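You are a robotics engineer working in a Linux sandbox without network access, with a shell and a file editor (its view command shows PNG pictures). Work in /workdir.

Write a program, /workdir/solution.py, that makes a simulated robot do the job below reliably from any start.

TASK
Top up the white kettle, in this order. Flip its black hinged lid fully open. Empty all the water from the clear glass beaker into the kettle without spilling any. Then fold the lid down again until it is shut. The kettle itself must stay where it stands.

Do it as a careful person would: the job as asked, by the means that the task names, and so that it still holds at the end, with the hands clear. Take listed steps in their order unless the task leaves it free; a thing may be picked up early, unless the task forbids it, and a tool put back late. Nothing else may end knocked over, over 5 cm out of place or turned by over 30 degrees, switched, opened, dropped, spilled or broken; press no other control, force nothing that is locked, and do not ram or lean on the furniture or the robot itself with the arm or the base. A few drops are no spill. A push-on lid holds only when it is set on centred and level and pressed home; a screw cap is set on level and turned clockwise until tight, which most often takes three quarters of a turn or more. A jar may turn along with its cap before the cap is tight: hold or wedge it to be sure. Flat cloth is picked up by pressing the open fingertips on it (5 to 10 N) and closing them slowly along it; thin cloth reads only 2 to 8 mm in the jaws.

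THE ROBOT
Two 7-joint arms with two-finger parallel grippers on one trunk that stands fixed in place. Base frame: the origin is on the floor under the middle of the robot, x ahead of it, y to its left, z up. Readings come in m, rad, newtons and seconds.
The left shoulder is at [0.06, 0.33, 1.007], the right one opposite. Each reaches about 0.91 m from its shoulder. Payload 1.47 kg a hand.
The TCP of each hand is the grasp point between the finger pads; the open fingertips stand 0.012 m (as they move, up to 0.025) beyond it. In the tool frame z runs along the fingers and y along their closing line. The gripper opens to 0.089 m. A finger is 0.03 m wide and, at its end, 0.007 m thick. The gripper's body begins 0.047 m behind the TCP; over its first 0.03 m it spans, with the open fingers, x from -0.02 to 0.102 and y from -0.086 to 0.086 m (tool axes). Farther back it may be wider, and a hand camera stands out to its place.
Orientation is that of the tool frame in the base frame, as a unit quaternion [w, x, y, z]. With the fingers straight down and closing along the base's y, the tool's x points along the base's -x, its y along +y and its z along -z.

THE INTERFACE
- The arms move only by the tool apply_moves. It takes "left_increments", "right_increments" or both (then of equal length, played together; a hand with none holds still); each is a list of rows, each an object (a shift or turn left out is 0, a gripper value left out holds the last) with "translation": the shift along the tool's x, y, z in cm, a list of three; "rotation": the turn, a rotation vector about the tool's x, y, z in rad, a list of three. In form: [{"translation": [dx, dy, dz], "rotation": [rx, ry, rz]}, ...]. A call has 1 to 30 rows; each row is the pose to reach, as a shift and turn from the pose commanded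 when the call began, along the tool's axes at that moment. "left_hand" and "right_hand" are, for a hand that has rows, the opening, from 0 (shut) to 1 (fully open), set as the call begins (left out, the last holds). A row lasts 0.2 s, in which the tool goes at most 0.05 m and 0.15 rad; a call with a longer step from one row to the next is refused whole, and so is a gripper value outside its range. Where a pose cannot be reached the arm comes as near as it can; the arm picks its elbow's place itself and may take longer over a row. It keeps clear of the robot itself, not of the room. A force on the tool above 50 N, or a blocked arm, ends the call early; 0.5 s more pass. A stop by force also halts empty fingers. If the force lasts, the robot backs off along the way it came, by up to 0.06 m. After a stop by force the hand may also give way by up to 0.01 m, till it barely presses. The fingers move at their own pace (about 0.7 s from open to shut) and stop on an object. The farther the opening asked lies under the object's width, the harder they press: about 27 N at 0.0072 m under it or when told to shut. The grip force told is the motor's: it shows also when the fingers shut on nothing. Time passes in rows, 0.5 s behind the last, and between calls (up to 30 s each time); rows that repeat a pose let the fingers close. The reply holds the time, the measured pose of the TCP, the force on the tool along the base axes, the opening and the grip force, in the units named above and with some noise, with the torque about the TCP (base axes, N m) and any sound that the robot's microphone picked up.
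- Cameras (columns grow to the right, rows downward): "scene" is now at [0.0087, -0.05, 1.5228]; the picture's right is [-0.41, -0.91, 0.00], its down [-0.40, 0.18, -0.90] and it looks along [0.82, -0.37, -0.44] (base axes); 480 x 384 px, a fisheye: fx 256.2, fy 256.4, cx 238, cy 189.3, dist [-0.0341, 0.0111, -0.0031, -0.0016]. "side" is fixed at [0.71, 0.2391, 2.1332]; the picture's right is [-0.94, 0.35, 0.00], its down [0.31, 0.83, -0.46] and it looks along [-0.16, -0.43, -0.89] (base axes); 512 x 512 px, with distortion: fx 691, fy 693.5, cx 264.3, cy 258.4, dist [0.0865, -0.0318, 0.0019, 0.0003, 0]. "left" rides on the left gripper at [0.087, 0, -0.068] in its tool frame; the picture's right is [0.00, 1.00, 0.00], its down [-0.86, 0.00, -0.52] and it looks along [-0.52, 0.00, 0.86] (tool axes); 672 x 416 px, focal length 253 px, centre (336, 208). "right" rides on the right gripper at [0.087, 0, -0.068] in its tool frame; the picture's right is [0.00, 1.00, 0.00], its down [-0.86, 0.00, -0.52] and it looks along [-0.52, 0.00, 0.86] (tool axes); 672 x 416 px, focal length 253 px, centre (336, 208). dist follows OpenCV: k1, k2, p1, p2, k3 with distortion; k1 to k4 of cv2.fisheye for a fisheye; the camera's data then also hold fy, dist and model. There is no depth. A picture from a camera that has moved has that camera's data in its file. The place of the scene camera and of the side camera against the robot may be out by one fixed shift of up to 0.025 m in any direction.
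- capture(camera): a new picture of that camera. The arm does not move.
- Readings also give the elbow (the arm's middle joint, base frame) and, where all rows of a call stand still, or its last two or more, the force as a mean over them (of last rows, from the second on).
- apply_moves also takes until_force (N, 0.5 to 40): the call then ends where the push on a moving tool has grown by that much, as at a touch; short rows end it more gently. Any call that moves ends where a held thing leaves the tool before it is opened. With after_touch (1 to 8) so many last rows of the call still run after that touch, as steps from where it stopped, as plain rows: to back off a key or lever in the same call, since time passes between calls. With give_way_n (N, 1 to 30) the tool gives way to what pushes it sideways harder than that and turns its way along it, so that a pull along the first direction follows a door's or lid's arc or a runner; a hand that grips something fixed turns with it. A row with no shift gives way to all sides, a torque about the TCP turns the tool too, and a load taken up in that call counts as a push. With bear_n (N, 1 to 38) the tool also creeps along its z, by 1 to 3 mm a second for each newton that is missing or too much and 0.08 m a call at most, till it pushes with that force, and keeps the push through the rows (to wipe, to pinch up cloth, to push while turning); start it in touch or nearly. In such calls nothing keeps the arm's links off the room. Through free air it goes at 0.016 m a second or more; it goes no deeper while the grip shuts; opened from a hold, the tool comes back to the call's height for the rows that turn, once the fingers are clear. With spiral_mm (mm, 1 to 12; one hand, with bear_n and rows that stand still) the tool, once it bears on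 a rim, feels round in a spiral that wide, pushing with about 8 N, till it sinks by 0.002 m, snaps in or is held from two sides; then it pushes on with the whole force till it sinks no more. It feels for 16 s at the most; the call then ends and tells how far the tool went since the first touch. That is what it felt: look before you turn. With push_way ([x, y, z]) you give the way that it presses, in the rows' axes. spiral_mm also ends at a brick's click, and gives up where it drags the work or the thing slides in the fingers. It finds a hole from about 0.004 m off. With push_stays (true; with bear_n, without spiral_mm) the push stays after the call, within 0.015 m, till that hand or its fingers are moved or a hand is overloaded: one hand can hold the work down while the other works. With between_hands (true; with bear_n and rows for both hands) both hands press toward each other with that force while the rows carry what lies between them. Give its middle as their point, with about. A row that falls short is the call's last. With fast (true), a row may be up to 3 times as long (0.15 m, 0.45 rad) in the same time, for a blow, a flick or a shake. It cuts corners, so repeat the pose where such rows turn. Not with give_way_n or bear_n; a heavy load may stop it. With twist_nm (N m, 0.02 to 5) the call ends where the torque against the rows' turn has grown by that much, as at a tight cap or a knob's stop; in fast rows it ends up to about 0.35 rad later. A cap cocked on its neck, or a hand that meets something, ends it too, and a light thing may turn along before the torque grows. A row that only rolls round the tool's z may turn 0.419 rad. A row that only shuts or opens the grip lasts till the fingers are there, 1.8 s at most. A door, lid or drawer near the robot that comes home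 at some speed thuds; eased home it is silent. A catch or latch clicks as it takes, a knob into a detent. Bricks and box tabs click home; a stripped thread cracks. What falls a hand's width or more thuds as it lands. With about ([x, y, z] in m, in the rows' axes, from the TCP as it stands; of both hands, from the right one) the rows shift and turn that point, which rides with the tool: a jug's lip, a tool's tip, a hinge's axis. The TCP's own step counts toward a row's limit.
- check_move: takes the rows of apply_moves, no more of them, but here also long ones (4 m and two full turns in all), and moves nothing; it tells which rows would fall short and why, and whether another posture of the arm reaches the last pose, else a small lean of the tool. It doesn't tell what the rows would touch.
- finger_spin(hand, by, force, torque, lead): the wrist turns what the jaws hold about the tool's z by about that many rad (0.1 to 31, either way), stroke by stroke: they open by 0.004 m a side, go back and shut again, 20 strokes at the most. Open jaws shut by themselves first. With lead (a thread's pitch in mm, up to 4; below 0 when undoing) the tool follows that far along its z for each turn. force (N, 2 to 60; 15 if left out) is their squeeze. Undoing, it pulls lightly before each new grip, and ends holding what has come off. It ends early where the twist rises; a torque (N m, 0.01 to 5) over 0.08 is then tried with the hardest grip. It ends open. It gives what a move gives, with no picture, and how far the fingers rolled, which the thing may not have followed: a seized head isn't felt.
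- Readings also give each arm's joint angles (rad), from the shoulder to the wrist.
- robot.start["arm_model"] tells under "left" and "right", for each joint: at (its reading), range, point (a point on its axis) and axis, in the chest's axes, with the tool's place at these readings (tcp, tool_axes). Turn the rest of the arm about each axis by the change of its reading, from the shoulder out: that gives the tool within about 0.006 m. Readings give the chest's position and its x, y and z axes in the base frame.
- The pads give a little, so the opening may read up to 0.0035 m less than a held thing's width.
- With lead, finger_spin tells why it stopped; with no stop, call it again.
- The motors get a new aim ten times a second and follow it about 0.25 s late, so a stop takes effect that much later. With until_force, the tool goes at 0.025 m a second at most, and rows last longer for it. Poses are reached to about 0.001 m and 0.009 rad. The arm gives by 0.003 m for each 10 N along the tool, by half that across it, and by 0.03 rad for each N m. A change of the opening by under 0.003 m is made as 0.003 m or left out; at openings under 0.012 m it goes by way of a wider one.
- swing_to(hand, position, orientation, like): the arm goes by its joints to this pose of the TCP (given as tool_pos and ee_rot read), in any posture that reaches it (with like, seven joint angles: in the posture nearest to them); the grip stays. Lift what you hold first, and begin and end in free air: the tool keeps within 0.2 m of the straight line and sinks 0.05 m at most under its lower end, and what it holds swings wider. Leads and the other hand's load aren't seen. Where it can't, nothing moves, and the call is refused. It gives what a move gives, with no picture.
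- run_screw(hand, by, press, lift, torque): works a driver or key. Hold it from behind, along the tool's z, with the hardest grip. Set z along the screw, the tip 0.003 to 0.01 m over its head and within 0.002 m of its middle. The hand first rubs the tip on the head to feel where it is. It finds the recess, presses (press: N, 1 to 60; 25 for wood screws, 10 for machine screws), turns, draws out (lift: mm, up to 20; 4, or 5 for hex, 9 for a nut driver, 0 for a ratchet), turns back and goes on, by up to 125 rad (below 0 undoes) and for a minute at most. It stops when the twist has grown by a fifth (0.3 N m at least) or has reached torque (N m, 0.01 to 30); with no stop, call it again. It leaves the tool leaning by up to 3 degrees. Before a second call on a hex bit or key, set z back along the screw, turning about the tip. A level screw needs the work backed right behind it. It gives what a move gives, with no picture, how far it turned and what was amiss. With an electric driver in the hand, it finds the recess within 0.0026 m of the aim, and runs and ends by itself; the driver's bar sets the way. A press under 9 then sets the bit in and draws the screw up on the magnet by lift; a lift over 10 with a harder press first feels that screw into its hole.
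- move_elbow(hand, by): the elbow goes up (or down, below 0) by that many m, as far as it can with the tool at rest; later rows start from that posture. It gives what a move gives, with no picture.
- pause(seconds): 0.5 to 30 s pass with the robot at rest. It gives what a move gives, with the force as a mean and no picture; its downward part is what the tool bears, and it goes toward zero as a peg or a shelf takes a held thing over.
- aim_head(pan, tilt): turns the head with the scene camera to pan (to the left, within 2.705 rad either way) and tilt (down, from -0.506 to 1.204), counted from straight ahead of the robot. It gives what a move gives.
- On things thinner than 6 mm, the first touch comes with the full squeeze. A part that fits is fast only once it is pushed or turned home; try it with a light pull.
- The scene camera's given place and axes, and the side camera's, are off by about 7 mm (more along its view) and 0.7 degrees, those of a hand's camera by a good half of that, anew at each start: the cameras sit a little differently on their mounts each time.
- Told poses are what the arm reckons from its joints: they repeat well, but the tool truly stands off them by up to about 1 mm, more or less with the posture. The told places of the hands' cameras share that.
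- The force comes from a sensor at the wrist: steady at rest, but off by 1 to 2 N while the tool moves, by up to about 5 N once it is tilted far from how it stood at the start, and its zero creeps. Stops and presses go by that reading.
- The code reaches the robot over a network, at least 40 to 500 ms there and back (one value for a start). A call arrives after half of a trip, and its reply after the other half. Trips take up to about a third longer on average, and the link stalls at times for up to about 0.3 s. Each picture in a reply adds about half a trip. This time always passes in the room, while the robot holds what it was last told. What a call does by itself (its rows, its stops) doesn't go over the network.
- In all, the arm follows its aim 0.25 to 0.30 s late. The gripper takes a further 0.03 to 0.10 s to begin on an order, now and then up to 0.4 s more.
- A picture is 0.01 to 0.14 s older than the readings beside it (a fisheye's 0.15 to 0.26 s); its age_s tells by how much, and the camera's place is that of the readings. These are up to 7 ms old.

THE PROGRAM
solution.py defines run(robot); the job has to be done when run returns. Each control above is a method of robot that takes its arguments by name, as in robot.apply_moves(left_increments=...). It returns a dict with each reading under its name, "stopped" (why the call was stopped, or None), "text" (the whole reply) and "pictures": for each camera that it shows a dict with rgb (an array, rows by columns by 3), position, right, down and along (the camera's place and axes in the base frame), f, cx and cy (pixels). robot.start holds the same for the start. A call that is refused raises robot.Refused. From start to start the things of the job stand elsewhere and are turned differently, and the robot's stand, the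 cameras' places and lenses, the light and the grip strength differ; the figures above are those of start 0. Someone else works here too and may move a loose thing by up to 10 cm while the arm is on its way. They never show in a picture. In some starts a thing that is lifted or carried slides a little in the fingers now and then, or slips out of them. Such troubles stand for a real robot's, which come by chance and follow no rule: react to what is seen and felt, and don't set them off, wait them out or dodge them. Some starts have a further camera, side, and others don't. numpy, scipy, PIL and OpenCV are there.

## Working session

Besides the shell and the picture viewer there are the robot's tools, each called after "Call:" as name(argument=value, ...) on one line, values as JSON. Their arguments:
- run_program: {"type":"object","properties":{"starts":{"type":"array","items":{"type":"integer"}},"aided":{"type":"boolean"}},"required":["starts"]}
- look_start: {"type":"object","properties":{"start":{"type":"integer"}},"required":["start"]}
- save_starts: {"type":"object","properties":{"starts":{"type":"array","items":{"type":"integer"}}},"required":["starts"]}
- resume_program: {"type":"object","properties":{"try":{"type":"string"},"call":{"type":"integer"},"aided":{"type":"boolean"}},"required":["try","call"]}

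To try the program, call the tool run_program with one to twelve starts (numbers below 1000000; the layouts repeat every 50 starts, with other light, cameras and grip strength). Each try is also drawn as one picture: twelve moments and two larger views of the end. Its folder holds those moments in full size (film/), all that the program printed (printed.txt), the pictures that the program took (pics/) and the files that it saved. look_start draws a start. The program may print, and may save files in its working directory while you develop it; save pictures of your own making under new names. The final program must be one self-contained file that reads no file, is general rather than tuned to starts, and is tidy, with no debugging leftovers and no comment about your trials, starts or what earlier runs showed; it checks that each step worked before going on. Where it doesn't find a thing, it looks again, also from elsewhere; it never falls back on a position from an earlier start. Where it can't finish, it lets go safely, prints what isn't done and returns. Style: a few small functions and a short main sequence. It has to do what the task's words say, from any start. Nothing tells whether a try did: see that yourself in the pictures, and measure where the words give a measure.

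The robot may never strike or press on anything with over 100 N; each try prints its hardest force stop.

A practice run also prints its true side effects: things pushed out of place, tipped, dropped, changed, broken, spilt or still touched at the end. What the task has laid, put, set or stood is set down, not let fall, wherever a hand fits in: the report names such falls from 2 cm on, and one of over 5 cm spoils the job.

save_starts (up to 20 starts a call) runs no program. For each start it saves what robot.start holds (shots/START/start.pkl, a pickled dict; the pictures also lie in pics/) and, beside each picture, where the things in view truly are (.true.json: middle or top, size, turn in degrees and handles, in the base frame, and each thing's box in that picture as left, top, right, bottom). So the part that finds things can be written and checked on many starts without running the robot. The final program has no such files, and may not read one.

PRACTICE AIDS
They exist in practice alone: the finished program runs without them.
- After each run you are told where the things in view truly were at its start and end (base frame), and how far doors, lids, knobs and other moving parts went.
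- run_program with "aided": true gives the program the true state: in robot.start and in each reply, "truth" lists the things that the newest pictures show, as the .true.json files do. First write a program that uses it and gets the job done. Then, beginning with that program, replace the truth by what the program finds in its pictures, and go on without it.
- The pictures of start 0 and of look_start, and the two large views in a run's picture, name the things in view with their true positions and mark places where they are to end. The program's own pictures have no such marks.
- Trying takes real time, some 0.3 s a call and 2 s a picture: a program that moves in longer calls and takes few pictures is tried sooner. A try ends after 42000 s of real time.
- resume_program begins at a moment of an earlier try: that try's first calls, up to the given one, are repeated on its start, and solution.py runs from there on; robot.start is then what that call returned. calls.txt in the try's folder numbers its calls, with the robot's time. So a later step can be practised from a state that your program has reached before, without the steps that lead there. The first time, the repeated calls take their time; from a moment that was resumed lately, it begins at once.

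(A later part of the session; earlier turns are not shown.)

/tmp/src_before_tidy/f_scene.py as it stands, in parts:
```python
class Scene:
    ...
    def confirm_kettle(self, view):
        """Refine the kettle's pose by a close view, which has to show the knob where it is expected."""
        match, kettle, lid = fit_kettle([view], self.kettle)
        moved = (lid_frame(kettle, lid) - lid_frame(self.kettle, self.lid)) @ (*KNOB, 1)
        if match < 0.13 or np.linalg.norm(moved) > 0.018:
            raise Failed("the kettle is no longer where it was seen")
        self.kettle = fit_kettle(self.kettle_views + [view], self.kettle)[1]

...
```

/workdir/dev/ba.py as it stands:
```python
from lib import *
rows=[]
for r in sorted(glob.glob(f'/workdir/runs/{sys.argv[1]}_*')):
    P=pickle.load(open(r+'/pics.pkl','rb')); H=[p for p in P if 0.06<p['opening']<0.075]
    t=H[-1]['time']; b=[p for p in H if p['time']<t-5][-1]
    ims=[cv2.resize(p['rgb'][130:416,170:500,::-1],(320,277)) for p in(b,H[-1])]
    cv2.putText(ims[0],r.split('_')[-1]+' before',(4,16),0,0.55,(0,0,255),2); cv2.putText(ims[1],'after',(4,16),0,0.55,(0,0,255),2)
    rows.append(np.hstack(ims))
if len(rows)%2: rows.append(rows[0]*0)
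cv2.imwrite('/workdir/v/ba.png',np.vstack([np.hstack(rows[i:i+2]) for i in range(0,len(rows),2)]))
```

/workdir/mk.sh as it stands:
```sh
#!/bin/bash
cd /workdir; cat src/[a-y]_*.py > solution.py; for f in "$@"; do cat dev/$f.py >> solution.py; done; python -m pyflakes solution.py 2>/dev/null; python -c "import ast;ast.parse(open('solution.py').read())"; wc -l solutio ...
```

```bash
cd /workdir/dev; export OMP_NUM_THREADS=1; python ba.py 036; cd ..; cat src/a_geom.py src/b_arm.py
```

```text
"""Top up the kettle: open its lid, empty the beaker into it, shut the lid.

Poses are 4x4 matrices in the base frame, and most helpers take whole arrays of them.
The kettle's frame stands on the bench under the lid's middle, x toward the handle.
The beaker's frame lies in the middle of its rim, z up its axis.
"""
from contextlib import suppress

import cv2
import numpy as np
from scipy import ndimage
from scipy.spatial.transform import Rotation

rad = np.radians
X, Y, Z = 0, 1, 2
DOWN = np.array([0, 0, -1])

BENCH_Z = 0.9
KETTLE_HEIGHT = 0.196
LID_RADIUS = 0.058
HINGE = (0.0618, 0, 0.199)          # in the kettle's frame
KNOB = (-0.0126, 0, 0.023)          # from the lid's middle
HANDLE_TOP = (0.088, 0, 0.196)
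LID_AJAR, LID_FREE = rad(3), rad(11)    # lying on the catch, and clear of it
LID_OPEN = rad(82)
LID_DOUBT = rad(8)                  # a lid seen this close to an end counts as lying there
BEAKER_HEIGHT, BEAKER_RADIUS = 0.092, 0.035
GRIP_DEPTH = 0.038                  # below the beaker's rim
FIRST_TILT, FULL_TILT = rad(25), rad(112)
STREAM_SPEED = 0.28                 # m/s, as the water leaves the lip
SAFE_PULL = 10                      # N on the knob; with more the kettle begins to rise
FULL_FORCE = 37                     # N; more than any catch takes
COST_LIMIT = 14                     # dearer plans touch something or strain the arm
JAW_SPAN, JAWS_ROUND_KNOB = 0.089, 0.055
HOME = (-0.75, 0, 1.9, 0, 1.05, 0)  # joint angles from the second on
STEEP = (-0.65, 0, 1.75, 0, 1.55, 0)


class Failed(Exception):
    """A step did not work; the text tells what was wrong."""


# ---------------------------------------------------------------- geometry

def shift(x=0.0, y=0.0, z=0.0):
    xyz = np.stack(np.broadcast_arrays(x, y, z), -1)
    pose = np.tile(np.eye(4), xyz.shape[:-1] + (1, 1))
    pose[..., :3, 3] = xyz
    return pose


def turn(axis, angle):
    i, j = (axis + 1) % 3, (axis + 2) % 3
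    pose = np.tile(np.eye(4), np.shape(angle) + (1, 1))
    pose[..., i, i] = pose[..., j, j] = np.cos(angle)
    pose[..., j, i], pose[..., i, j] = np.sin(angle), -np.sin(angle)
    return pose


def aim(heading, pitch):
    """Tool orientation: fingers toward heading, pitch below level, camera on top."""
    return turn(Z, heading) @ turn(Y, pitch - np.pi / 2) @ turn(X, np.pi)


def place(pose, points):
    return points @ np.swapaxes(pose[..., :3, :3], -1, -2) + pose[..., None, :3, 3]


def bearing(vector):
    return np.arctan2(vector[..., 1], vector[..., 0])


def ring(radius, z, count=24, span=np.pi):
    angle = ((np.arange(count) + 0.5) / count * 2 - 1) * span
    return np.c_[radius * np.cos(angle), radius * np.sin(angle), np.full(count, z)]


def line(*corners, count=6):
    return np.concatenate([np.linspace(a, b, count, endpoint=False) for a, b in zip(corners, corners[1:])])


def rotation_between(a, b):
    """Rotation vector from a to b, in a's axes."""
    relative = np.swapaxes(a[..., :3, :3], -1, -2) @ b[..., :3, :3]
    return Rotation.from_matrix(relative.reshape(-1, 3, 3)).as_rotvec().reshape(relative.shape[:-1])


def blend(a, b, part):
    """The pose that lies the given part of the way from a to b."""
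    part = np.asarray(part)[..., None]
    vector = rotation_between(a, b) * part
    pose = shift(*np.moveaxis(a[..., :3, 3] * (1 - part) + b[..., :3, 3] * part, -1, 0))
    step = Rotation.from_rotvec(vector.reshape(-1, 3)).as_matrix()
    pose[..., :3, :3] = a[..., :3, :3] @ step.reshape(vector.shape + (3,))
    return pose


def legs(stops, count):
    """Straight paths through the stops, with count poses to each leg."""
    stops = [stop[..., None, :, :] for stop in np.broadcast_arrays(*stops)]
    part = np.arange(1, count + 1) / count
    return np.concatenate([blend(a, b, part) for a, b in zip(stops, stops[1:])], -3)


def eased(path, step, turn_step):
    """Rows along a path that start and stop softly and keep within the given steps."""
    length = np.maximum(np.linalg.norm(np.diff(path[:, :3, 3], axis=0), axis=1) / step,
                        np.linalg.norm(rotation_between(path[:-1], path[1:]), axis=1) / turn_step)
    reached = np.r_[0, np.cumsum(length + 1e-9)]
    count = int(reached[-1]) + 3
    speed = np.minimum(np.minimum(np.arange(count) + 1, count - np.arange(count)), 3)
    index = np.interp(np.cumsum(speed) / speed.sum() * reached[-1], reached, np.arange(len(path)))
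    low = np.minimum(index.astype(int), len(path) - 2)
    return blend(path[low], path[low + 1], index - low)


def search(cost_of, bounds, guess=None, count=900):
    """The cheapest settings within the bounds, as (cost, settings), by sampling round the best so far."""
    low, high = np.array(bounds, float).T
    random = np.random.default_rng(0)
    tries = random.uniform(low, high, (count, len(low)))
    if guess is not None:
        tries[:300] = np.clip(guess + random.normal(size=(300, len(low))) * 0.03 * (high - low), low, high)
    for spread in np.geomspace(0.15, 0.006, 12):
        best = tries[np.argsort(cost_of(tries.T))[:20]]
        near = np.repeat(best, 10, 0) + random.normal(size=(200, len(low))) * spread * (high - low)
        tries = np.clip(np.r_[best, near], low, high)
    cost = cost_of(tries.T)
    return cost.min(), tries[cost.argmin()]


def lid_frame(kettle, angle):
    return kettle @ shift(*HINGE) @ turn(Y, angle) @ shift(-HINGE[0])


def knob_way(kettle, angle):
    """The direction in which the knob goes as the lid opens."""
    return lid_frame(kettle, angle)[:3, :3] @ (0.295, 0, 0.955)


# ---------------------------------------------------------------- shapes to keep apart

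def cylinder(frame, x, y, bottom, top, radius):
    return frame @ shift(x, y, (bottom + top) / 2), radius, (top - bottom) / 2


def kettle_solids(kettle, lid_angle=None):
    solids = [cylinder(kettle, *size) for size in [
        (0, 0, 0, 0.1, 0.078), (0, 0, 0.1, 0.15, 0.069), (0, 0, 0.15, 0.196, 0.063),    # body
        (-0.055, 0, 0.15, 0.196, 0.028), (0.057, -0.1, 0, 0.035, 0.025),                # spout, switch
        (0.073, 0, 0.03, 0.205, 0.016), (0.099, 0, 0.03, 0.205, 0.016), (0.124, 0, 0.03, 0.195, 0.016)]]
    if lid_angle is not None:
        lid = lid_frame(kettle, lid_angle)
        solids += [cylinder(lid, *size) for size in [
            (0.017, 0, -0.005, 0.003, 0.056), (-0.012, 0.027, -0.005, 0.003, 0.028),
            (-0.012, -0.027, -0.005, 0.003, 0.028), (KNOB[0], 0, 0, 0.028, 0.012)]]
    return solids


def beaker_solids(beaker):
    return [cylinder(beaker, 0, 0, -BEAKER_HEIGHT, 0, BEAKER_RADIUS)]


def distance(points, solids):
    """From each point to the bench or the nearest of the solids; below zero inside."""
    flat = points.reshape(-1, 3).astype(np.float32)
    nearest = flat[:, 2] - BENCH_Z
    for frame, radius, half in solids:
        x, y, z = np.float32(frame[:3, :3].T) @ (flat - np.float32(frame[:3, 3])).T
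        side, end = np.sqrt(x * x + y * y) - radius, np.abs(z) - half
        outside = np.sqrt(np.maximum(side, 0) ** 2 + np.maximum(end, 0) ** 2)
        nearest = np.minimum(nearest, outside + np.minimum(np.maximum(side, end), 0))
    return nearest.reshape(points.shape[:-1])


def fingertip(opening):
    """How far the fingers stand beyond the TCP: they swing forward as they shut."""
    return np.sqrt(0.055 ** 2 - (opening / 2 - 0.009) ** 2) - 0.03


def hand_balls(opening, with_tips=True):
    """The hand as balls (x, y, z, radius) in the tool frame."""
    y, tip = opening / 2, fingertip(opening)
    half = [(0, y + 0.02, tip - 0.052, 0.02), (0, y / 2 + 0.036, tip / 2 - 0.078, 0.021),
            (0, 0.022, -0.07, 0.026), (0, 0.021, -0.113, 0.042)]
    if with_tips:
        half += [(x, y + thick, tip - back, 0.008) for x in (-0.008, 0.008)
                 for thick, back in ((0.001, 0.006), (0.006, 0.025))]
    middle = [(0.094, 0, -0.078, 0.025), (0.06, 0, -0.105, 0.018), (-0.035, 0, -0.103, 0.029),    # camera, mount
              (0, 0, -0.15, 0.048), (0, 0, -0.2, 0.048), (0, 0, -0.25, 0.052)]
    return np.r_[half, np.array(half) * (1, -1, 1, 1), middle]


def hand_solids(tool):
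    """A shut hand, with a wide berth: fingers, body and camera."""
    return [cylinder(tool, *size) for size in [(0, 0, -0.03, 0.03, 0.035), (0, 0, -0.32, -0.03, 0.075),
                                               (0.08, 0, -0.125, -0.035, 0.045)]]


def glass_balls():
    """The beaker's wall as small balls in its own frame."""
    wall = np.concatenate([ring(BEAKER_RADIUS, z, 12) for z in np.linspace(-BEAKER_HEIGHT, 0, 5)])
    return np.c_[wall, np.full(len(wall), 0.002)]


def clearance(paths, balls, solids):
    """The least room that the balls have along each path."""
    return (distance(place(paths, balls[:, :3]), solids) - balls[:, 3]).min((-1, -2))


def crowding(room):
    """Cost of passing that close to something."""
    return 4 * np.clip(1 - room / 0.03, 0, 1) ** 2 + 1000 * np.clip(0.006 - room, 0, None)


# ---------------------------------------------------------------- the arms

class Arm:
    """One arm: its kinematic model, its last readings and its moves."""

    def __init__(self, robot, side):
        self.robot, self.side, self.reply = robot, side, robot.start
        model = robot.start["arm_model"][side]
        chest, origin = np.array(robot.start["chest axes"]), np.array(robot.start["chest position"])
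        self.axes = np.array(model["axis"]) @ chest
        self.axes /= np.linalg.norm(self.axes, axis=1, keepdims=True)
        self.points = np.array(model["point"]) @ chest + origin
        self.zero, (self.low, self.high) = np.array(model["at"]), np.array(model["range"]).T
        self.tool = shift(*(model["tcp"] @ chest + origin))
        self.tool[:3, :3] = Rotation.from_matrix((model["tool_axes"] @ chest).T).as_matrix()
        self.shoulder = self.points[0]
        self.outward = np.sign(self.shoulder[Y])
        self.other_shoulder = cylinder(np.eye(4), self.shoulder[X], -self.shoulder[Y], 0.6, 1.3, 0.05)
        self.commanded, self.camera_offset = self.pose, None
        self.idle_force, self.clicked = np.zeros(3), False

    def note(self, reply):
        self.reply = reply
        self.clicked = self.clicked or "click" in str(reply.get("heard"))

    def read(self, name):
        return np.array(self.reply[f"{self.side}_{name}"])

    @property
    def pose(self):
        pose = shift(*self.read("tool_pos"))
        pose[:3, :3] = Rotation.from_quat(np.roll(self.read("ee_rot"), -1)).as_matrix()
        return pose

    def forward(self, joints):
        """Tool poses, joint axes and joint points for rows of joint angles."""
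        spin, offset = np.tile(np.eye(3), (len(joints), 1, 1)), np.zeros((len(joints), 3))
        axes, points = [], []
        for axis, point, angle in zip(self.axes, self.points, (joints - self.zero).T[..., None, None]):
            axes.append(spin @ axis)
            points.append(spin @ point + offset)
            cross = np.cross(np.eye(3), axis)
            spin = spin @ (np.eye(3) + np.sin(angle) * cross + (1 - np.cos(angle)) * (cross @ cross))
            offset = points[-1] - spin @ point
        moved = shift(*offset.T)
        moved[:, :3, :3] = spin
        return moved @ self.tool, np.stack(axes, 1), np.stack(points, 1)

    def rehearse(self, paths, solids, joints):
        """Follow the paths with the model, from these joints. Returns what each costs in
        nearness to the arm's limits, in sudden joint turns and in room for the forearm."""
        joints = np.broadcast_to(joints, (len(paths), 7))
        cost, forearm = np.zeros(len(paths)), []
        for goal in np.swapaxes(paths, 0, 1):
            before, errors = joints, []
            for _ in range(4):
                tool, axes, points = self.forward(joints)
                twist = (tool[:, :3, :3] @ rotation_between(tool, goal)[..., None])[..., 0]
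                error = np.c_[goal[:, :3, 3] - tool[:, :3, 3], 0.3 * twist]
                errors.append(np.linalg.norm(error, axis=1))
                effect = np.concatenate([np.cross(axes, tool[:, None, :3, 3] - points), 0.3 * axes], 2)
                damped = np.swapaxes(effect, 1, 2) @ effect + 2e-4 * np.eye(6)
                step = (effect @ np.linalg.solve(damped, error[..., None]))[..., 0]
                joints = joints + step / np.maximum(np.abs(step).max(1, keepdims=True) / 0.4, 1)
            margin = np.minimum(joints - self.low, self.high - joints).min(1)
            rush = np.abs(joints - before).max(1) / (errors[0] + 0.01)
            stretch = np.clip((1.15 - joints[:, 3]) / 0.7, 0, 1)
            cost = np.maximum(cost, 8 * np.clip(1 - margin / 0.5, 0, 2) ** 2 + 8 * stretch ** 2
                              + 0.15 * np.clip(rush - 6, 0, 6) ** 2 + 500 * np.clip(errors[-1] - 0.002, 0, None))
            forearm += [points[:, 3] + part * (points[:, 4] - points[:, 3]) for part in (0, 0.25, 0.5, 0.75)]
            forearm += [points[:, 4] + side * axes[:, 5] for side in (-0.025, 0.025)]
        return cost + crowding(distance(np.stack(forearm, 1), solids + [self.other_shoulder]).min(1) - 0.065)

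    def rows(self, poses):
        shifts = (np.linalg.inv(self.commanded) @ poses)[:, :3, 3] * 100
        return {f"{self.side}_increments": [{"translation": t.tolist(), "rotation": r.tolist()}
                                            for t, r in zip(shifts, rotation_between(self.commanded, poses))]}

    def play(self, poses, **options):
        """One call of rows. Returns whether it ran to its end."""
        self.note(self.robot.apply_moves(**self.rows(poses), **options))
        broke_off = self.reply["stopped"] or "out of reach" in self.reply["text"]
        self.commanded = self.pose if broke_off else poses[-1]
        return not broke_off

    def calls(self, path, step, turn_step):
        """The rows from here along a path, or straight to one pose, split into calls."""
        poses = eased(np.r_[self.commanded[None], np.reshape(path, (-1, 4, 4))], step, turn_step)
        return np.array_split(poses, (len(poses) + 29) // 30)

    def steer(self, path, step=0.012, turn_step=0.08):
        """Move along a path, also under a load that makes the arm give."""
        if not all(self.play(poses) for poses in self.calls(path, step, turn_step)):
            raise Failed(f"the {self.side} arm stopped short ({self.reply['stopped'] or 'out of reach'})")

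    def follow(self, path, step=0.035, turn_step=0.11):
        """Move through free air and settle; the pose measured then is the best base for the next move."""
        self.steer(path, step, turn_step)
        self.rest()
        self.commanded = self.pose

    def retreat(self, stops):
        """Back off slowly to the first stop, go on through the others and open the jaws."""
        self.follow(stops[0], 0.015)
        self.follow(legs(stops, 6))
        self.jaws(JAW_SPAN)

    def feel(self, path, force):
        """Creep along a short path until the push grows by force. Returns whether it did."""
        for poses in self.calls(path, 0.002, 0.03):
            if not self.play(poses, until_force=force):
                break
        return bool(self.reply["stopped"])

    def strain(self, way, limit, travel):
        """Push step by step until a click, a force of limit, or till the tool has gone by travel.
        Returns the push at the end."""
        start, step = self.pose[:3, 3], 0.002 if limit > SAFE_PULL else 0.001
        for _ in range(40):
            went = self.play(shift(*step * way) @ self.commanded[None])
            push = (self.idle_force - self.read("wrist_force")) @ way
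            if not went or self.clicked or push > limit or (self.pose[:3, 3] - start) @ way > travel:
                break
        return push

    def jaws(self, width):
        """Drive the fingers toward this opening and return the one reached."""
        self.play(self.commanded[None], **{f"{self.side}_hand": width / JAW_SPAN})
        return float(self.read("opening"))

    def rest(self, seconds=0.5):
        """Hold still and return the mean force on the tool."""
        self.note(self.robot.pause(seconds=seconds))
        return self.read("wrist_force")

    def tare(self):
        """Count forces and clicks from now on."""
        self.idle_force, self.clicked = self.rest(), False

    def holds_knob(self):
        return 0.016 < self.read("opening") < 0.032

    def holds_beaker(self):
        return abs(self.read("opening") - 2 * BEAKER_RADIUS) < 0.007

    def picture(self):
        """A picture of this hand's camera; one that is washed out is taken again."""
        pictures = []
        while len(pictures) < 4 and min(map(glare, pictures), default=1) > 0.08:
            pictures.append(self.robot.capture(camera=self.side)["pictures"][self.side])
        return min(pictures, key=glare)

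    def look(self):
        return View(self.picture(), self.camera_offset, float(self.read("opening")))

    def raised(self, toward, posture=HOME):
        """Joints and tool pose with the hand high and near the shoulder, facing a pose or a heading."""
        heading = bearing(toward[:3, 3] - self.shoulder) if np.ndim(toward) else toward
        joints = np.r_[heading * np.sign(self.axes[0, Z]), posture]
        return joints, self.forward(joints[None])[0][0]

    def swing(self, joints, goal):
        """Go by the joints. Returns whether the arm got to this very posture."""
        if np.abs(self.read("joint angles") - joints).max() < 0.03:
            return True
        quaternion = np.roll(Rotation.from_matrix(goal[:3, :3]).as_quat(), 1)
        try:
            self.note(self.robot.swing_to(hand=self.side, position=goal[:3, 3].tolist(),
                                          orientation=quaternion.tolist(), like=joints.tolist()))
        except self.robot.Refused:
            return False
        self.commanded = self.pose
        if self.reply["stopped"]:
            raise Failed(f"the {self.side} arm was held up in a swing")
        return np.abs(self.read("joint angles") - joints).max() < 0.3

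    def go_home(self, toward):
        """Swing to the raised posture; a bent-over wrist gets there by way of a steeper one."""
        if abs(self.read("joint angles")[5]) < 1.9 and self.swing(*self.raised(toward)):
            return
        for heading in self.outward * np.array([0.3, 0, 0.6, 0.9]):
            if self.swing(*self.raised(heading, STEEP)) and self.swing(*self.raised(toward)):
                return
        raise Failed(f"the {self.side} arm found no way to its raised posture")

    def park(self):
        self.go_home(self.outward)

    def withdraw(self):
        """From wherever a step broke off: set down what is held, let go, back off and rise."""
        self.rest()
        if self.holds_beaker():
            self.feel(shift(z=BENCH_Z + 0.03 - self.commanded[Z, 3]) @ self.commanded, 2)
        self.jaws(min(self.read("opening") + 0.03, JAW_SPAN))
        if self.commanded[Z, 3] < BENCH_Z + 0.36:
            back = self.commanded @ shift(z=-0.05)
            with suppress(Failed):
                self.follow([back, lifted(back, BENCH_Z + 0.38)], 0.02)
        self.jaws(JAW_SPAN)
```

```bash
cd /workdir; cat src/c_plan.py src/d_see.py src/e_find.py
```

```text
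# ---------------------------------------------------------------- planning

def cheapest(plans, what):
    """Of plans that each begin with their cost, the rest of the best one."""
    cost, *plan = min(plans, key=lambda plan: plan[0])
    if cost > COST_LIMIT:
        raise Failed(f"no arm has a safe way to {what}")
    return plan


def lifted(pose, height):
    return shift(z=np.maximum(height - pose[..., Z, 3], 0)) @ pose


LID_BOUNDS = [(-4, 4), (0, 1.65), (0, 1.65), (0.05, 0.6)]


def knob_hold(kettle, style, angle):
    """Tool pose on the knob with the lid at angle. The style gives the fingers' heading over the lid
    and their pitch with it shut and open: the knob pivots between the pads by the difference."""
    heading, shut, opened, _ = style
    pitch = shut + (opened - shut) * angle / LID_OPEN
    return lid_frame(kettle, angle) @ shift(*KNOB) @ aim(heading, pitch) @ shift(0.006, 0, -0.019)


def knob_route(home, kettle, style, angle):
    """The stops from home to the knob."""
    hold = knob_hold(kettle, style, angle)
    near = shift(*0.02 * lid_frame(kettle, angle)[:3, Z]) @ hold @ shift(z=-0.04)
    return [home, blend(lifted(near @ shift(z=-0.03), 1.2 + 0.1 * np.sin(angle)), home, style[3]), near, hold]


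def plan_lid(arm, kettle, start, end, others):
    """The best style for this arm to take the lid from start to end, as (cost, style)."""
    joints, home = arm.raised(kettle)

    def cost_of(style):
        come = legs(knob_route(home, kettle, style, start), 6)
        leave = legs(knob_route(home, kettle, style, end)[::-1], 6)
        angles = np.linspace(start, end, 8)
        arc = np.stack([knob_hold(kettle, style, angle) for angle in angles], 1)
        near = np.min([clearance(arc[:, [i]], hand_balls(JAWS_ROUND_KNOB, False), kettle_solids(kettle, angle) + others)
                       for i, angle in enumerate(angles)], 0)
        far = np.minimum(clearance(come[:, :12], hand_balls(JAW_SPAN), kettle_solids(kettle, start) + others),
                         clearance(leave[:, 5:], hand_balls(JAWS_ROUND_KNOB), kettle_solids(kettle, end) + others))
        path = np.concatenate([come[:, 1::2], arc, leave[:, 1::2]], 1)
        strain = arm.rehearse(path, kettle_solids(kettle) + others, joints)
        return strain + crowding(near + 0.004) + crowding(far) + 3 * (style[1] - style[2]) ** 2

    return search(cost_of, LID_BOUNDS)


PRESS_BOUNDS = [(-1.3, 1.3), (0.1, 1.2), (0.05, 0.6)]


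def press_route(arm, home, kettle, style):
    """The stops from home till the shut fingertips lie on top of the kettle's handle."""
    facing, pitch, detour = style
    top = (kettle @ shift(*HANDLE_TOP))[:3, 3]
    press = shift(*top) @ aim(bearing(top - arm.shoulder) + facing, pitch) @ shift(0.015, 0, -0.025)
    return [home, blend(lifted(press, 1.22), home, detour), shift(z=0.04) @ press, press]


def plan_press(arm, kettle, others):
    """The best style for this arm to hold the kettle down and leave the knob free, as (cost, style)."""
    joints, home = arm.raised(kettle)
    solids = kettle_solids(kettle, 0) + others + [arm.other_shoulder]

    def cost_of(style):
        come = legs(press_route(arm, home, kettle, style), 4)
        room = np.minimum(clearance(come[:, :8], hand_balls(0), solids), clearance(come, hand_balls(0, False), solids))
        from_knob = clearance(come[:, -1:], hand_balls(0, False), [cylinder(kettle, KNOB[0], 0, 0.2, 0.5, 0.05)])
        return arm.rehearse(come, solids, joints) + crowding(room + 0.01) + crowding(from_knob) + 0.3 * style[0] ** 2

    return search(cost_of, PRESS_BOUNDS)


def plan_two_hands(puller, presser, kettle, others):
    """The best styles to undo the catch with one arm while the other holds the kettle down."""
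    press_cost, press_style = plan_press(presser, kettle, others)
    press = press_route(presser, presser.raised(kettle)[1], kettle, press_style)[-1]
    pull_cost, pull_style = plan_lid(puller, kettle, 0, LID_FREE, others + hand_solids(press))
    return press_cost + pull_cost, pull_style, press_style


POUR_BOUNDS = [(-2, 2), (-1, 1), (-1.8, 1.8), (0.015, 0.15), (-0.014, 0), (-0.15, 0.15), (-0.15, 0.15), (0, 0.12)]
GRASP_BOUNDS = [(-1.2, 1.2), (rad(20), rad(42))]


def tipped(arm, kettle, style, tilt):
    """Pose of the beaker with its lip over the kettle's mouth. The style gives the hand's heading, its
    swivel while tipping, the lip's place on the rim, its least height and its shift toward the spout."""
    facing, swivel, lip, least, aside = style[:5]
    heading = bearing(kettle[:3, 3] - arm.shoulder) + facing + lip + swivel * (tilt / rad(70) - 1)
    height = np.maximum(least, 0.016 + min(0.05 / np.tan(tilt), BEAKER_HEIGHT * np.cos(tilt)))
    throw = STREAM_SPEED * np.sqrt(2 * height / 9.81)
    mouth = kettle @ shift(aside, 0, KETTLE_HEIGHT + height) @ turn(Z, heading - bearing(kettle[:3, X]))
    return mouth @ shift(-throw / 2) @ turn(Y, tilt) @ shift(-BEAKER_RADIUS) @ turn(Z, -lip)


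def carry_route(arm, beaker, kettle, style):
    """The beaker's stops from its place on the bench to the start of the pour."""
    first = tipped(arm, kettle, style, FIRST_TILT)
    high = lifted(beaker, BENCH_Z + KETTLE_HEIGHT + BEAKER_HEIGHT + 0.02 + style[7])
    level = first @ turn(Z, style[2]) @ turn(Y, -FIRST_TILT) @ turn(Z, -style[2])
    return [beaker, high, lifted(shift(style[5], style[6]) @ level, high[..., Z, 3]), first]


def grasp(arm, beaker, facing, pitch):
    """The beaker's pose turned with its x away from the hand, and the tool's pose in that frame."""
    turned = shift(*beaker[:3, 3]) @ turn(Z, bearing(beaker[:3, 3] - arm.shoulder) + facing)
    to_rim = BEAKER_RADIUS * np.cos(pitch) + GRIP_DEPTH * np.sin(pitch)
    return turned, shift(z=-GRIP_DEPTH) @ aim(0, pitch) @ shift(z=0.042 - to_rim)    # rim just off the palm


def grasp_route(home, hold):
    """The stops from home to the beaker; up to the last but one the fingers stay above its rim."""
    near = shift(z=0.04) @ hold @ shift(z=-0.085)
    return [home, blend(lifted(near, 1.2), home, 0.15), near, hold]


def plan_pour(arm, beaker, kettle, others):
    """The best way for this arm to take the beaker and pour, as (cost, facing, pitch and pouring style).
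    It leaves room for the beaker to slide down in the fingers."""
    joints, home = arm.raised(beaker)
    solids = kettle_solids(kettle, LID_OPEN) + others

    def room(glass, grip):
        return np.minimum(clearance(glass @ grip, hand_balls(2 * BEAKER_RADIUS), solids),
                          clearance(glass, glass_balls(), solids))

    def cost_of(settings):
        (turned, grip), style = grasp(arm, beaker, *settings[:2]), settings[2:]
        come, stops = legs(grasp_route(home, turned @ grip), 6), carry_route(arm, turned, kettle, style)
        carry = np.concatenate([legs(stops[:2], 6), legs(stops[1:3], 18), legs(stops[2:], 6)], 1)
        pour = np.stack([tipped(arm, kettle, style, tilt) for tilt in np.linspace(FIRST_TILT, FULL_TILT, 9)], 1)
        grip = grip[:, None]
        path = np.concatenate([come[:, 1::2], carry[:, 1::2] @ grip, pour[:, 1:] @ grip], 1)
        rooms = [clearance(come, hand_balls(JAW_SPAN), solids) + 0.005, room(carry[:, 2:-2], grip) - 0.005,
                 np.minimum(room(pour, grip), room(pour, shift(z=0.015) @ grip))]
        return (arm.rehearse(path, solids, joints) + sum(map(crowding, rooms)) + 0.3 * settings[0] ** 2
                + 40 * style[3] + 0.5 * style[1] ** 2 + 3 * np.hypot(style[5], style[6]) + 3 * style[7])

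    return search(cost_of, GRASP_BOUNDS + POUR_BOUNDS)


def overlook(arm, target, aside):
    """A tool pose whose camera looks steeply down on the target."""
    heading, height = bearing(target[:3, 3] - arm.shoulder) + aside, BENCH_Z + 0.48
    back = (height - target[Z, 3]) / np.tan(rad(72))
    return shift(*target[:2, 3], height) @ turn(Z, heading) @ shift(-back) @ aim(0, rad(41)) @ shift(*-CAMERA[:3, 3])


# ---------------------------------------------------------------- seeing

CAMERA = shift(0.087, 0, -0.068) @ turn(Y, -0.543) @ turn(Z, np.pi / 2)     # in the tool frame


def glare(picture):
    """The share of the picture that is pure white."""
    return (picture["rgb"].min(2) > 250).mean()


def edge_map(grey):
    """Brightness slopes, scaled so that every clear edge peaks near 1 and can be felt from a few pixels off."""
    total = 0
    for blur, share in ((1.0, 0.65), (3.0, 0.35)):
        slope = np.dstack(np.gradient(cv2.GaussianBlur(grey, (0, 0), blur))[::-1])
        strongest = cv2.dilate(np.linalg.norm(slope, axis=2), np.ones((int(4 * blur) + 1,) * 2))
        total = total + share * slope / (strongest[..., None] + 0.02 / blur)
    return total.astype(np.float32)


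class View:
    """A hand camera's picture. The offset tells how far the camera sits from its told place."""

    def __init__(self, picture, offset, opening=None):
        told = np.eye(4)
        told[:3] = np.column_stack([picture[name] for name in ("right", "down", "along", "position")])
        self.tool, self.pose = told @ np.linalg.inv(CAMERA), told @ shift(*offset)
        self.focal, self.centre = picture["f"], np.array([picture["cx"], picture["cy"]]) - 0.5
        rgb = picture["rgb"].astype(np.float32)
        self.colour = rgb / np.maximum(np.percentile(rgb[:250], 85, axis=(0, 1)), 30).astype(np.float32)
        self.tinted = np.float32(np.ptp(cv2.blur(self.colour, (3, 3)), axis=2) > 0.13)
        self.clear = np.ones(rgb.shape[:2], np.float32)
        if opening is not None:
            self.hide_hand(opening)
        self.edges = np.dstack([edge_map(self.colour[..., 0]) * self.clear[..., None], self.clear])

    def hide_hand(self, opening):
        y, tip = opening / 2 - 0.002, fingertip(opening) + 0.002
        finger = np.array([(x, y + out, z) for x in (-0.017, 0.017)
                           for out, z in ((0, tip), (0.011, tip), (0, tip - 0.065), (0.045, tip - 0.065))])
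        for side in (1, -1):
            corners = self.pixels(place(self.tool, finger * (1, side, 1)))[0]
            cv2.fillConvexPoly(self.clear, cv2.convexHull(np.int32(corners)), 0)
        self.clear[-25:] = 0

    def pixels(self, points):
        """Where the points show in the picture, and the pixels to a metre there."""
        local = (points - self.pose[:3, 3]) @ self.pose[:3, :3]
        scale = self.focal / np.maximum(local[..., 2:], 0.01)
        return self.centre + local[..., :2] * scale, scale

    @staticmethod
    def pick(image, pixels):
        """The image's values at these pixels; zero outside of it."""
        flat = np.float32(np.clip(pixels, -9, 9999)).reshape(-1, 1, 2)
        parts = np.array_split(flat, len(flat) // 30000 + 1)
        values = [cv2.remap(image, part, None, cv2.INTER_LINEAR) for part in parts]
        return np.concatenate(values).reshape(pixels.shape[:-1] + image.shape[2:])

    def at(self, image, points):
        return self.pick(image, self.pixels(points)[0])

    def outline(self, curve, thickness=0.0):
        """For each point of a curve, how clearly the picture is darker to its left than to its right:
        above zero on such an edge, below zero off it, and zero out of sight."""
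        pixels, scale = self.pixels(curve)
        right = np.gradient(pixels, axis=-2)[..., ::-1] * (-1, 1)
        right /= np.linalg.norm(right, axis=-1, keepdims=True) + 1e-9
        edges = self.pick(self.edges, pixels + right * thickness * scale)
        return (edges[..., :2] * right).sum(-1) - 0.15 * edges[..., 2]


def camera_offset(pictures, opening):
    """How far a hand's camera sits from its told place, by the outline of its own open fingers."""
    view = View({**pictures[0], "rgb": np.max([picture["rgb"] for picture in pictures], 0)}, (0, 0, 0))
    curves = [line(*ends) + (0, opening / 2, 0) for ends in [
        ((-0.0146, 0, -0.02), (-0.0146, 0, 0.009)), ((-0.013, 0, 0.0111), (0.0146, 0, 0.0111)),     # pad
        ((0.015, 0.0025, 0.0108), (0.015, 0.0074, 0.0108)), ((0.015, 0.0074, 0.01), (0.015, 0.0074, -0.002)),
        ((0.015, 0.0083, -0.006), (0.015, 0.0083, -0.02))]]
    curves = [curve[::-1] for curve in curves] + [curve * (1, -1, 1) for curve in curves]

    def cost_of(offset):
        tool = view.pose @ shift(*-offset) @ np.linalg.inv(CAMERA)
        return -np.concatenate([view.outline(place(tool, curve)) for curve in curves], -1).mean(-1)

    return search(cost_of, [(-0.012, 0.012), (-0.012, 0.012), (-0.02, 0.02)], count=4000)[1]


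# ---------------------------------------------------------------- finding things

LID_RIM = np.r_[ring(LID_RADIUS - 0.002, 0.001, 32, 2.4), line((-0.04, 0.03, 0), (-0.04, -0.04, 0), count=7)]
MOUTH = ring(LID_RADIUS - 0.004, KETTLE_HEIGHT + 0.002, 32, 2.4)
SPOUT = line((-0.044, 0.032, 0.197), (-0.076, 0, 0.197), (-0.044, -0.032, 0.197))
HANDLE = line((0.075, 0, 0.184), (0.1, 0, 0.183), (0.114, 0, 0.176), (0.123, 0, 0.155), (0.122, 0, 0.07), count=4)


def bench_grid(around=None):
    """Level frames on the bench: coarse all round the robot, or fine round a pose."""
    if around is None:
        return shift(*np.mgrid[-0.4:1.1:0.007, -1.1:1.1:0.007], BENCH_Z)
    return shift(*around[:2, 3]) @ shift(*np.mgrid[-0.14:0.14:0.0025, -0.14:0.14:0.0025], BENCH_Z)


def peaks(grid, score, count):
    """The frames within the arms' reach where the score has its highest local maxima."""
    reach = np.hypot(grid[..., X, 3], np.abs(grid[..., Y, 3]) - 0.33)
    top = (score == ndimage.maximum_filter(score, 7)) & (reach < 0.95)
    return grid[top][np.argsort(-score[top])[:count]]


def kettle_match(view, kettle, lid_angle):
    """How well the picture shows the dark lid, mouth, spout and handle of a kettle that stands like this."""
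    lid, opened = lid_frame(kettle, lid_angle), np.sin(lid_angle)[..., None]
    top_seen = ((view.pose[:3, 3] - lid[..., :3, 3]) * lid[..., :3, Z]).sum(-1) > 0
    rim = np.where(top_seen[..., None, None], place(lid, LID_RIM), place(lid, LID_RIM[::-1]))
    parts = [view.outline(rim, 0.002), opened * view.outline(place(kettle, MOUTH)), view.outline(place(kettle, SPOUT)),
             view.outline(place(kettle, HANDLE), 0.011), view.outline(place(kettle, HANDLE[::-1]), 0.011)]
    return sum(part.sum(-1) for part in parts) / 100


def kettle_places(views, around=None):
    """The likeliest poses of the kettle, best first."""
    grid, disc = bench_grid(around), ring(LID_RADIUS - 0.002, KETTLE_HEIGHT + 0.002, 16)
    places = peaks(grid, sum(view.outline(place(grid, disc)).mean(-1) for view in views), 20)
    poses = places[:, None] @ turn(Z, rad(np.arange(0, 360, 3)))
    match = np.max([sum(kettle_match(view, poses, angle) for view in views) for angle in (0, LID_OPEN)], 0)
    return [poses[i, match[i].argmax()] for i in np.argsort(-match.max(1))[:3]]


def fit_kettle(views, near):
    """The kettle's pose close to the given one and its lid's angle, as (match, pose, angle)."""
    def pose_of(settings):
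        return near @ shift(*settings[:2]) @ turn(Z, settings[2])

    def cost_of(settings):
        return -np.mean([kettle_match(view, pose_of(settings), settings[3]) for view in views], 0)

    angles = rad(np.arange(0, 86))
    angle = angles[cost_of([0, 0, 0, angles]).argmin()]
    bounds = [(-0.015, 0.015), (-0.015, 0.015), (-0.15, 0.15), (max(angle - 0.3, 0), angle + 0.3)]
    cost, best = search(cost_of, bounds, np.r_[0, 0, 0, angle], 1500)
    return -cost, pose_of(best), best[3]


def mouth_missing(view, kettle):
    """Whether the picture shows that the kettle's mouth or its dark, raised lid is not where it should be."""
    x, y = np.mgrid[-0.006:0.007:0.002, -0.006:0.007:0.002]
    mouth = place(kettle @ shift(x, y), MOUTH)
    lid = place(lid_frame(kettle, LID_OPEN), ring(0.035, 0, 48) + (0.012, 0, 0))
    shades = view.at(view.colour[..., 1], lid)[view.at(view.clear, lid) > 0.99]
    return (view.outline(mouth).mean(-1).max() < 0.2 * view.at(view.clear, mouth).mean() - 0.03
            or len(shades) > 5 and np.median(shades) > 0.6)


def beaker_match(view, beaker):
    """How well the picture shows the grey outline of a beaker that stands like this."""
    eye = view.pose[:3, 3] - beaker[..., :3, 3]
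    half = np.arccos(np.minimum(BEAKER_RADIUS / np.hypot(eye[..., X], eye[..., Y]), 1))[..., None]
    along, ones = (np.arange(8) + 0.5) / 8, np.ones(8)
    angle = np.concatenate([half * (2 * along - 1), half * ones, half + 2 * along * (np.pi - half), -half * ones], -1)
    angle, depth = angle + bearing(eye)[..., None], np.r_[ones, 1 - along, 0 * ones, along]    # foot, side, rim, side
    radius = BEAKER_RADIUS - 0.002 * depth
    outline = np.broadcast_arrays(radius * np.cos(angle), radius * np.sin(angle), (0.003 - BEAKER_HEIGHT) * depth)
    return view.outline(beaker[..., None, :3, 3] + np.stack(outline, -1)).mean(-1)


def beaker_places(views, solids, around=None):
    """The likeliest poses of the beaker where none of the solids stands, best first."""
    grid = bench_grid(around) @ shift(z=BEAKER_HEIGHT)
    free = distance(grid[..., :3, 3], solids) > 0.005
    return list(peaks(grid, np.where(free, sum(beaker_match(view, grid) for view in views), -9), 3))


def fit_beaker(views, near):
    """The standing beaker's pose close to the given one, as (match, pose)."""
    cost, best = search(lambda offset: -np.mean([beaker_match(view, shift(*offset) @ near) for view in views], 0),
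                        [(-0.015, 0.015), (-0.015, 0.015)])
    return -cost, shift(*best) @ near


def fit_grip(view, taken, last):
    """The tool's pose in the frame of the held beaker, which may have slid down since it was taken.
    It goes by the faint rim; where that does not show clearly, the last known pose holds."""
    down, right = np.gradient(cv2.GaussianBlur(view.colour[..., 0], (0, 0), 0.9))
    grain = np.dstack([right ** 2 - down ** 2, 2 * right * down]) / (right ** 2 + down ** 2 + 1e-5)[..., None]

    def along_grain(beaker, radius):
        pixels = view.pixels(place(beaker, ring(radius, 0, 90, 2.4)))[0]
        angle = 2 * bearing(np.gradient(pixels, axis=-2))
        return -(view.pick(grain, pixels) * np.stack([np.cos(angle), np.sin(angle)], -1)).sum(-1).mean(-1)

    def cost_of(slide):
        beaker = view.tool @ np.linalg.inv(taken) @ shift(*slide)
        return 0.5 * along_grain(beaker, BEAKER_RADIUS + 0.003) - along_grain(beaker, BEAKER_RADIUS + 0.0007)

    cost, slide = search(cost_of, [(-0.005, 0.005), (-0.005, 0.005), (-0.03, 0.004)], np.zeros(3), 5000)
    return shift(*-slide) @ taken if cost < -0.62 else last


def find_clutter(views):
    """Cylinders round bottles, jars and the like: over places that are coloured in every picture of them."""
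    x, y, z = np.mgrid[-0.4:1.1:0.01, -1.1:1.1:0.01, 0.06:0.25:0.01]
    points = np.stack([x, y, BENCH_Z + z], -1)
    seen = sum(view.at(view.clear, points) for view in views)
    tinted = sum(view.at(view.tinted * view.clear, points) for view in views)
    top = np.where((seen > 2.5) & (tinted > 0.85 * seen), z, 0).max(-1)
    labels, count = ndimage.label(top > 0, np.ones((3, 3)))
    solids = []
    for part in (labels == label for label in range(1, count + 1)):
        spots = points[part][:, 0, :2]
        if len(spots) > 3:
            solids.append(cylinder(shift(z=BENCH_Z), *spots.mean(0), 0, top[part].max() + 0.03, 0.038))
    return solids
```

View /workdir/v/ba.png

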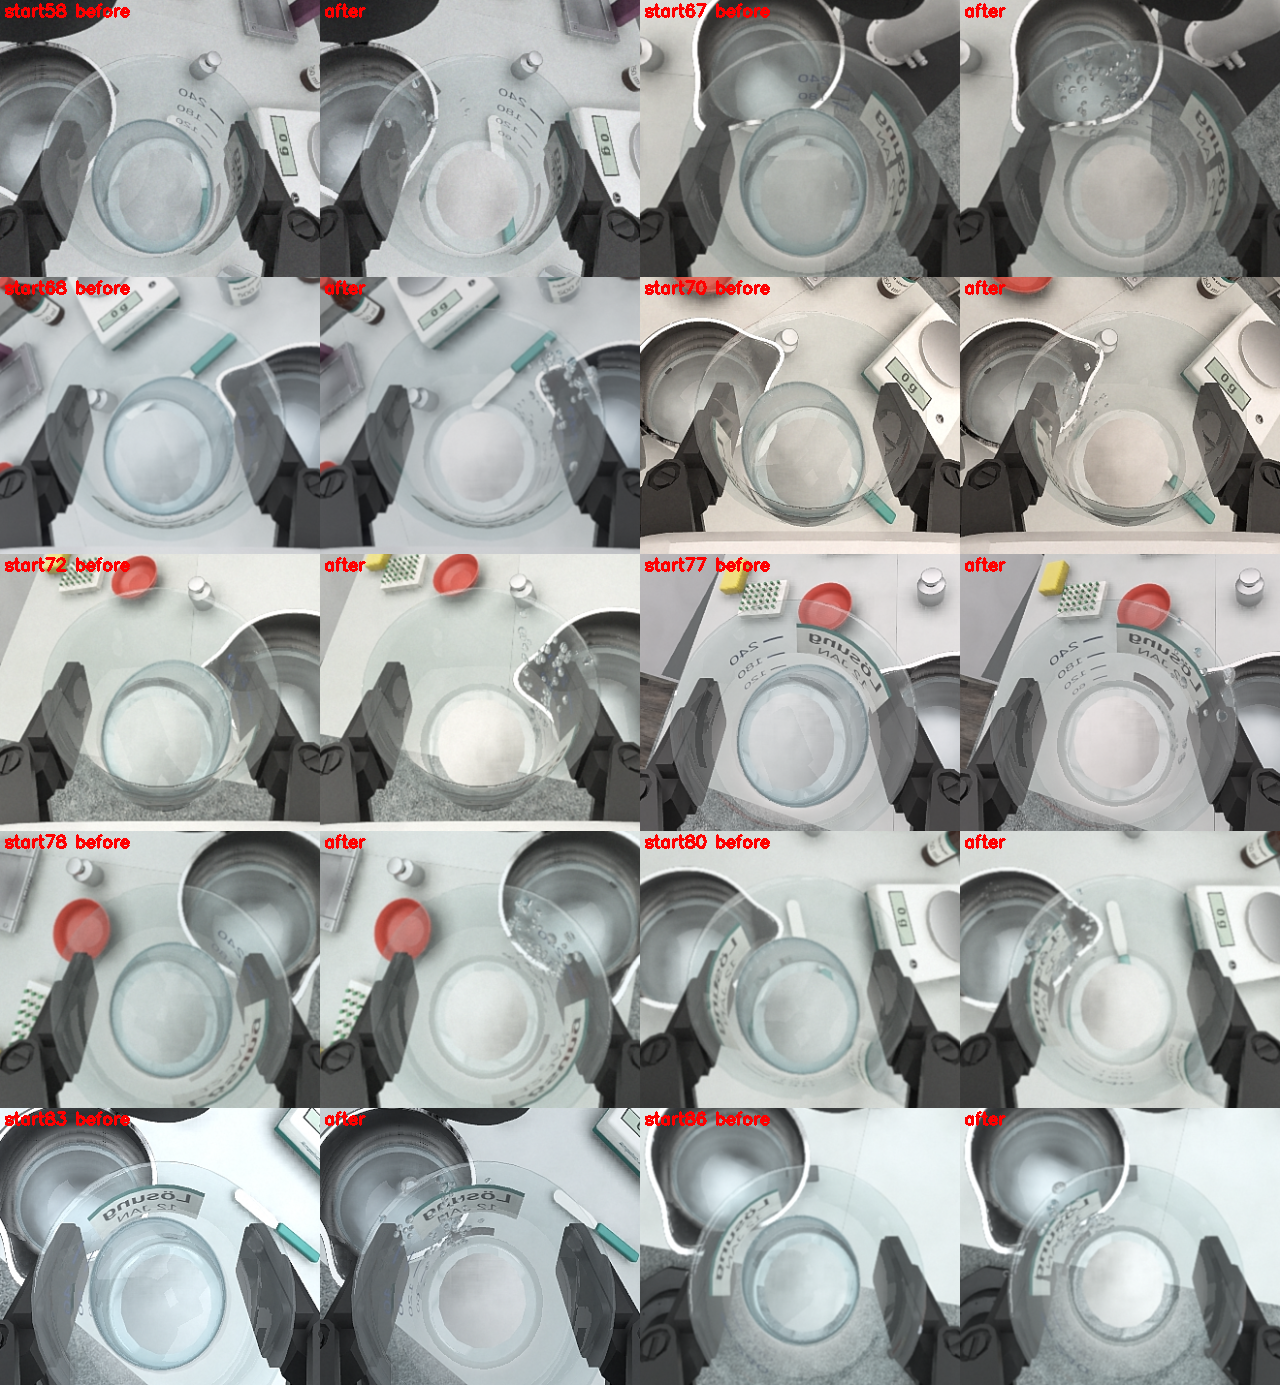

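```bash
cd /workdir; sed -i 's/if match < 0.13 or np.linalg.norm(moved)/if match < 0.11 or np.linalg.norm(moved)/' src/f_scene.py; grep -n "match < 0.1" src/f_scene.py; ./mk.sh; grep -n -i -E "trace|pickle|open\(|truth|debug|start [0-9]" solution.py; tail -12 solution.py
```

```text
83:        if match < 0.11 or np.linalg.norm(moved) > 0.018:
1129 solution.py
10:19:46
            for arm in scene.arms:
                with suppress(refused):
                    arm.withdraw()
    return False


def run(robot):
    scene = Scene(robot)
    steps = [find_things, open_lid, empty_beaker, shut_lid, clear_hands]
    while steps and attempt(scene, steps[0], robot.Refused):
        steps.pop(0)
    print("Not done: " + ", ".join(step.__name__ for step in steps) if steps else "All steps are through.")
```

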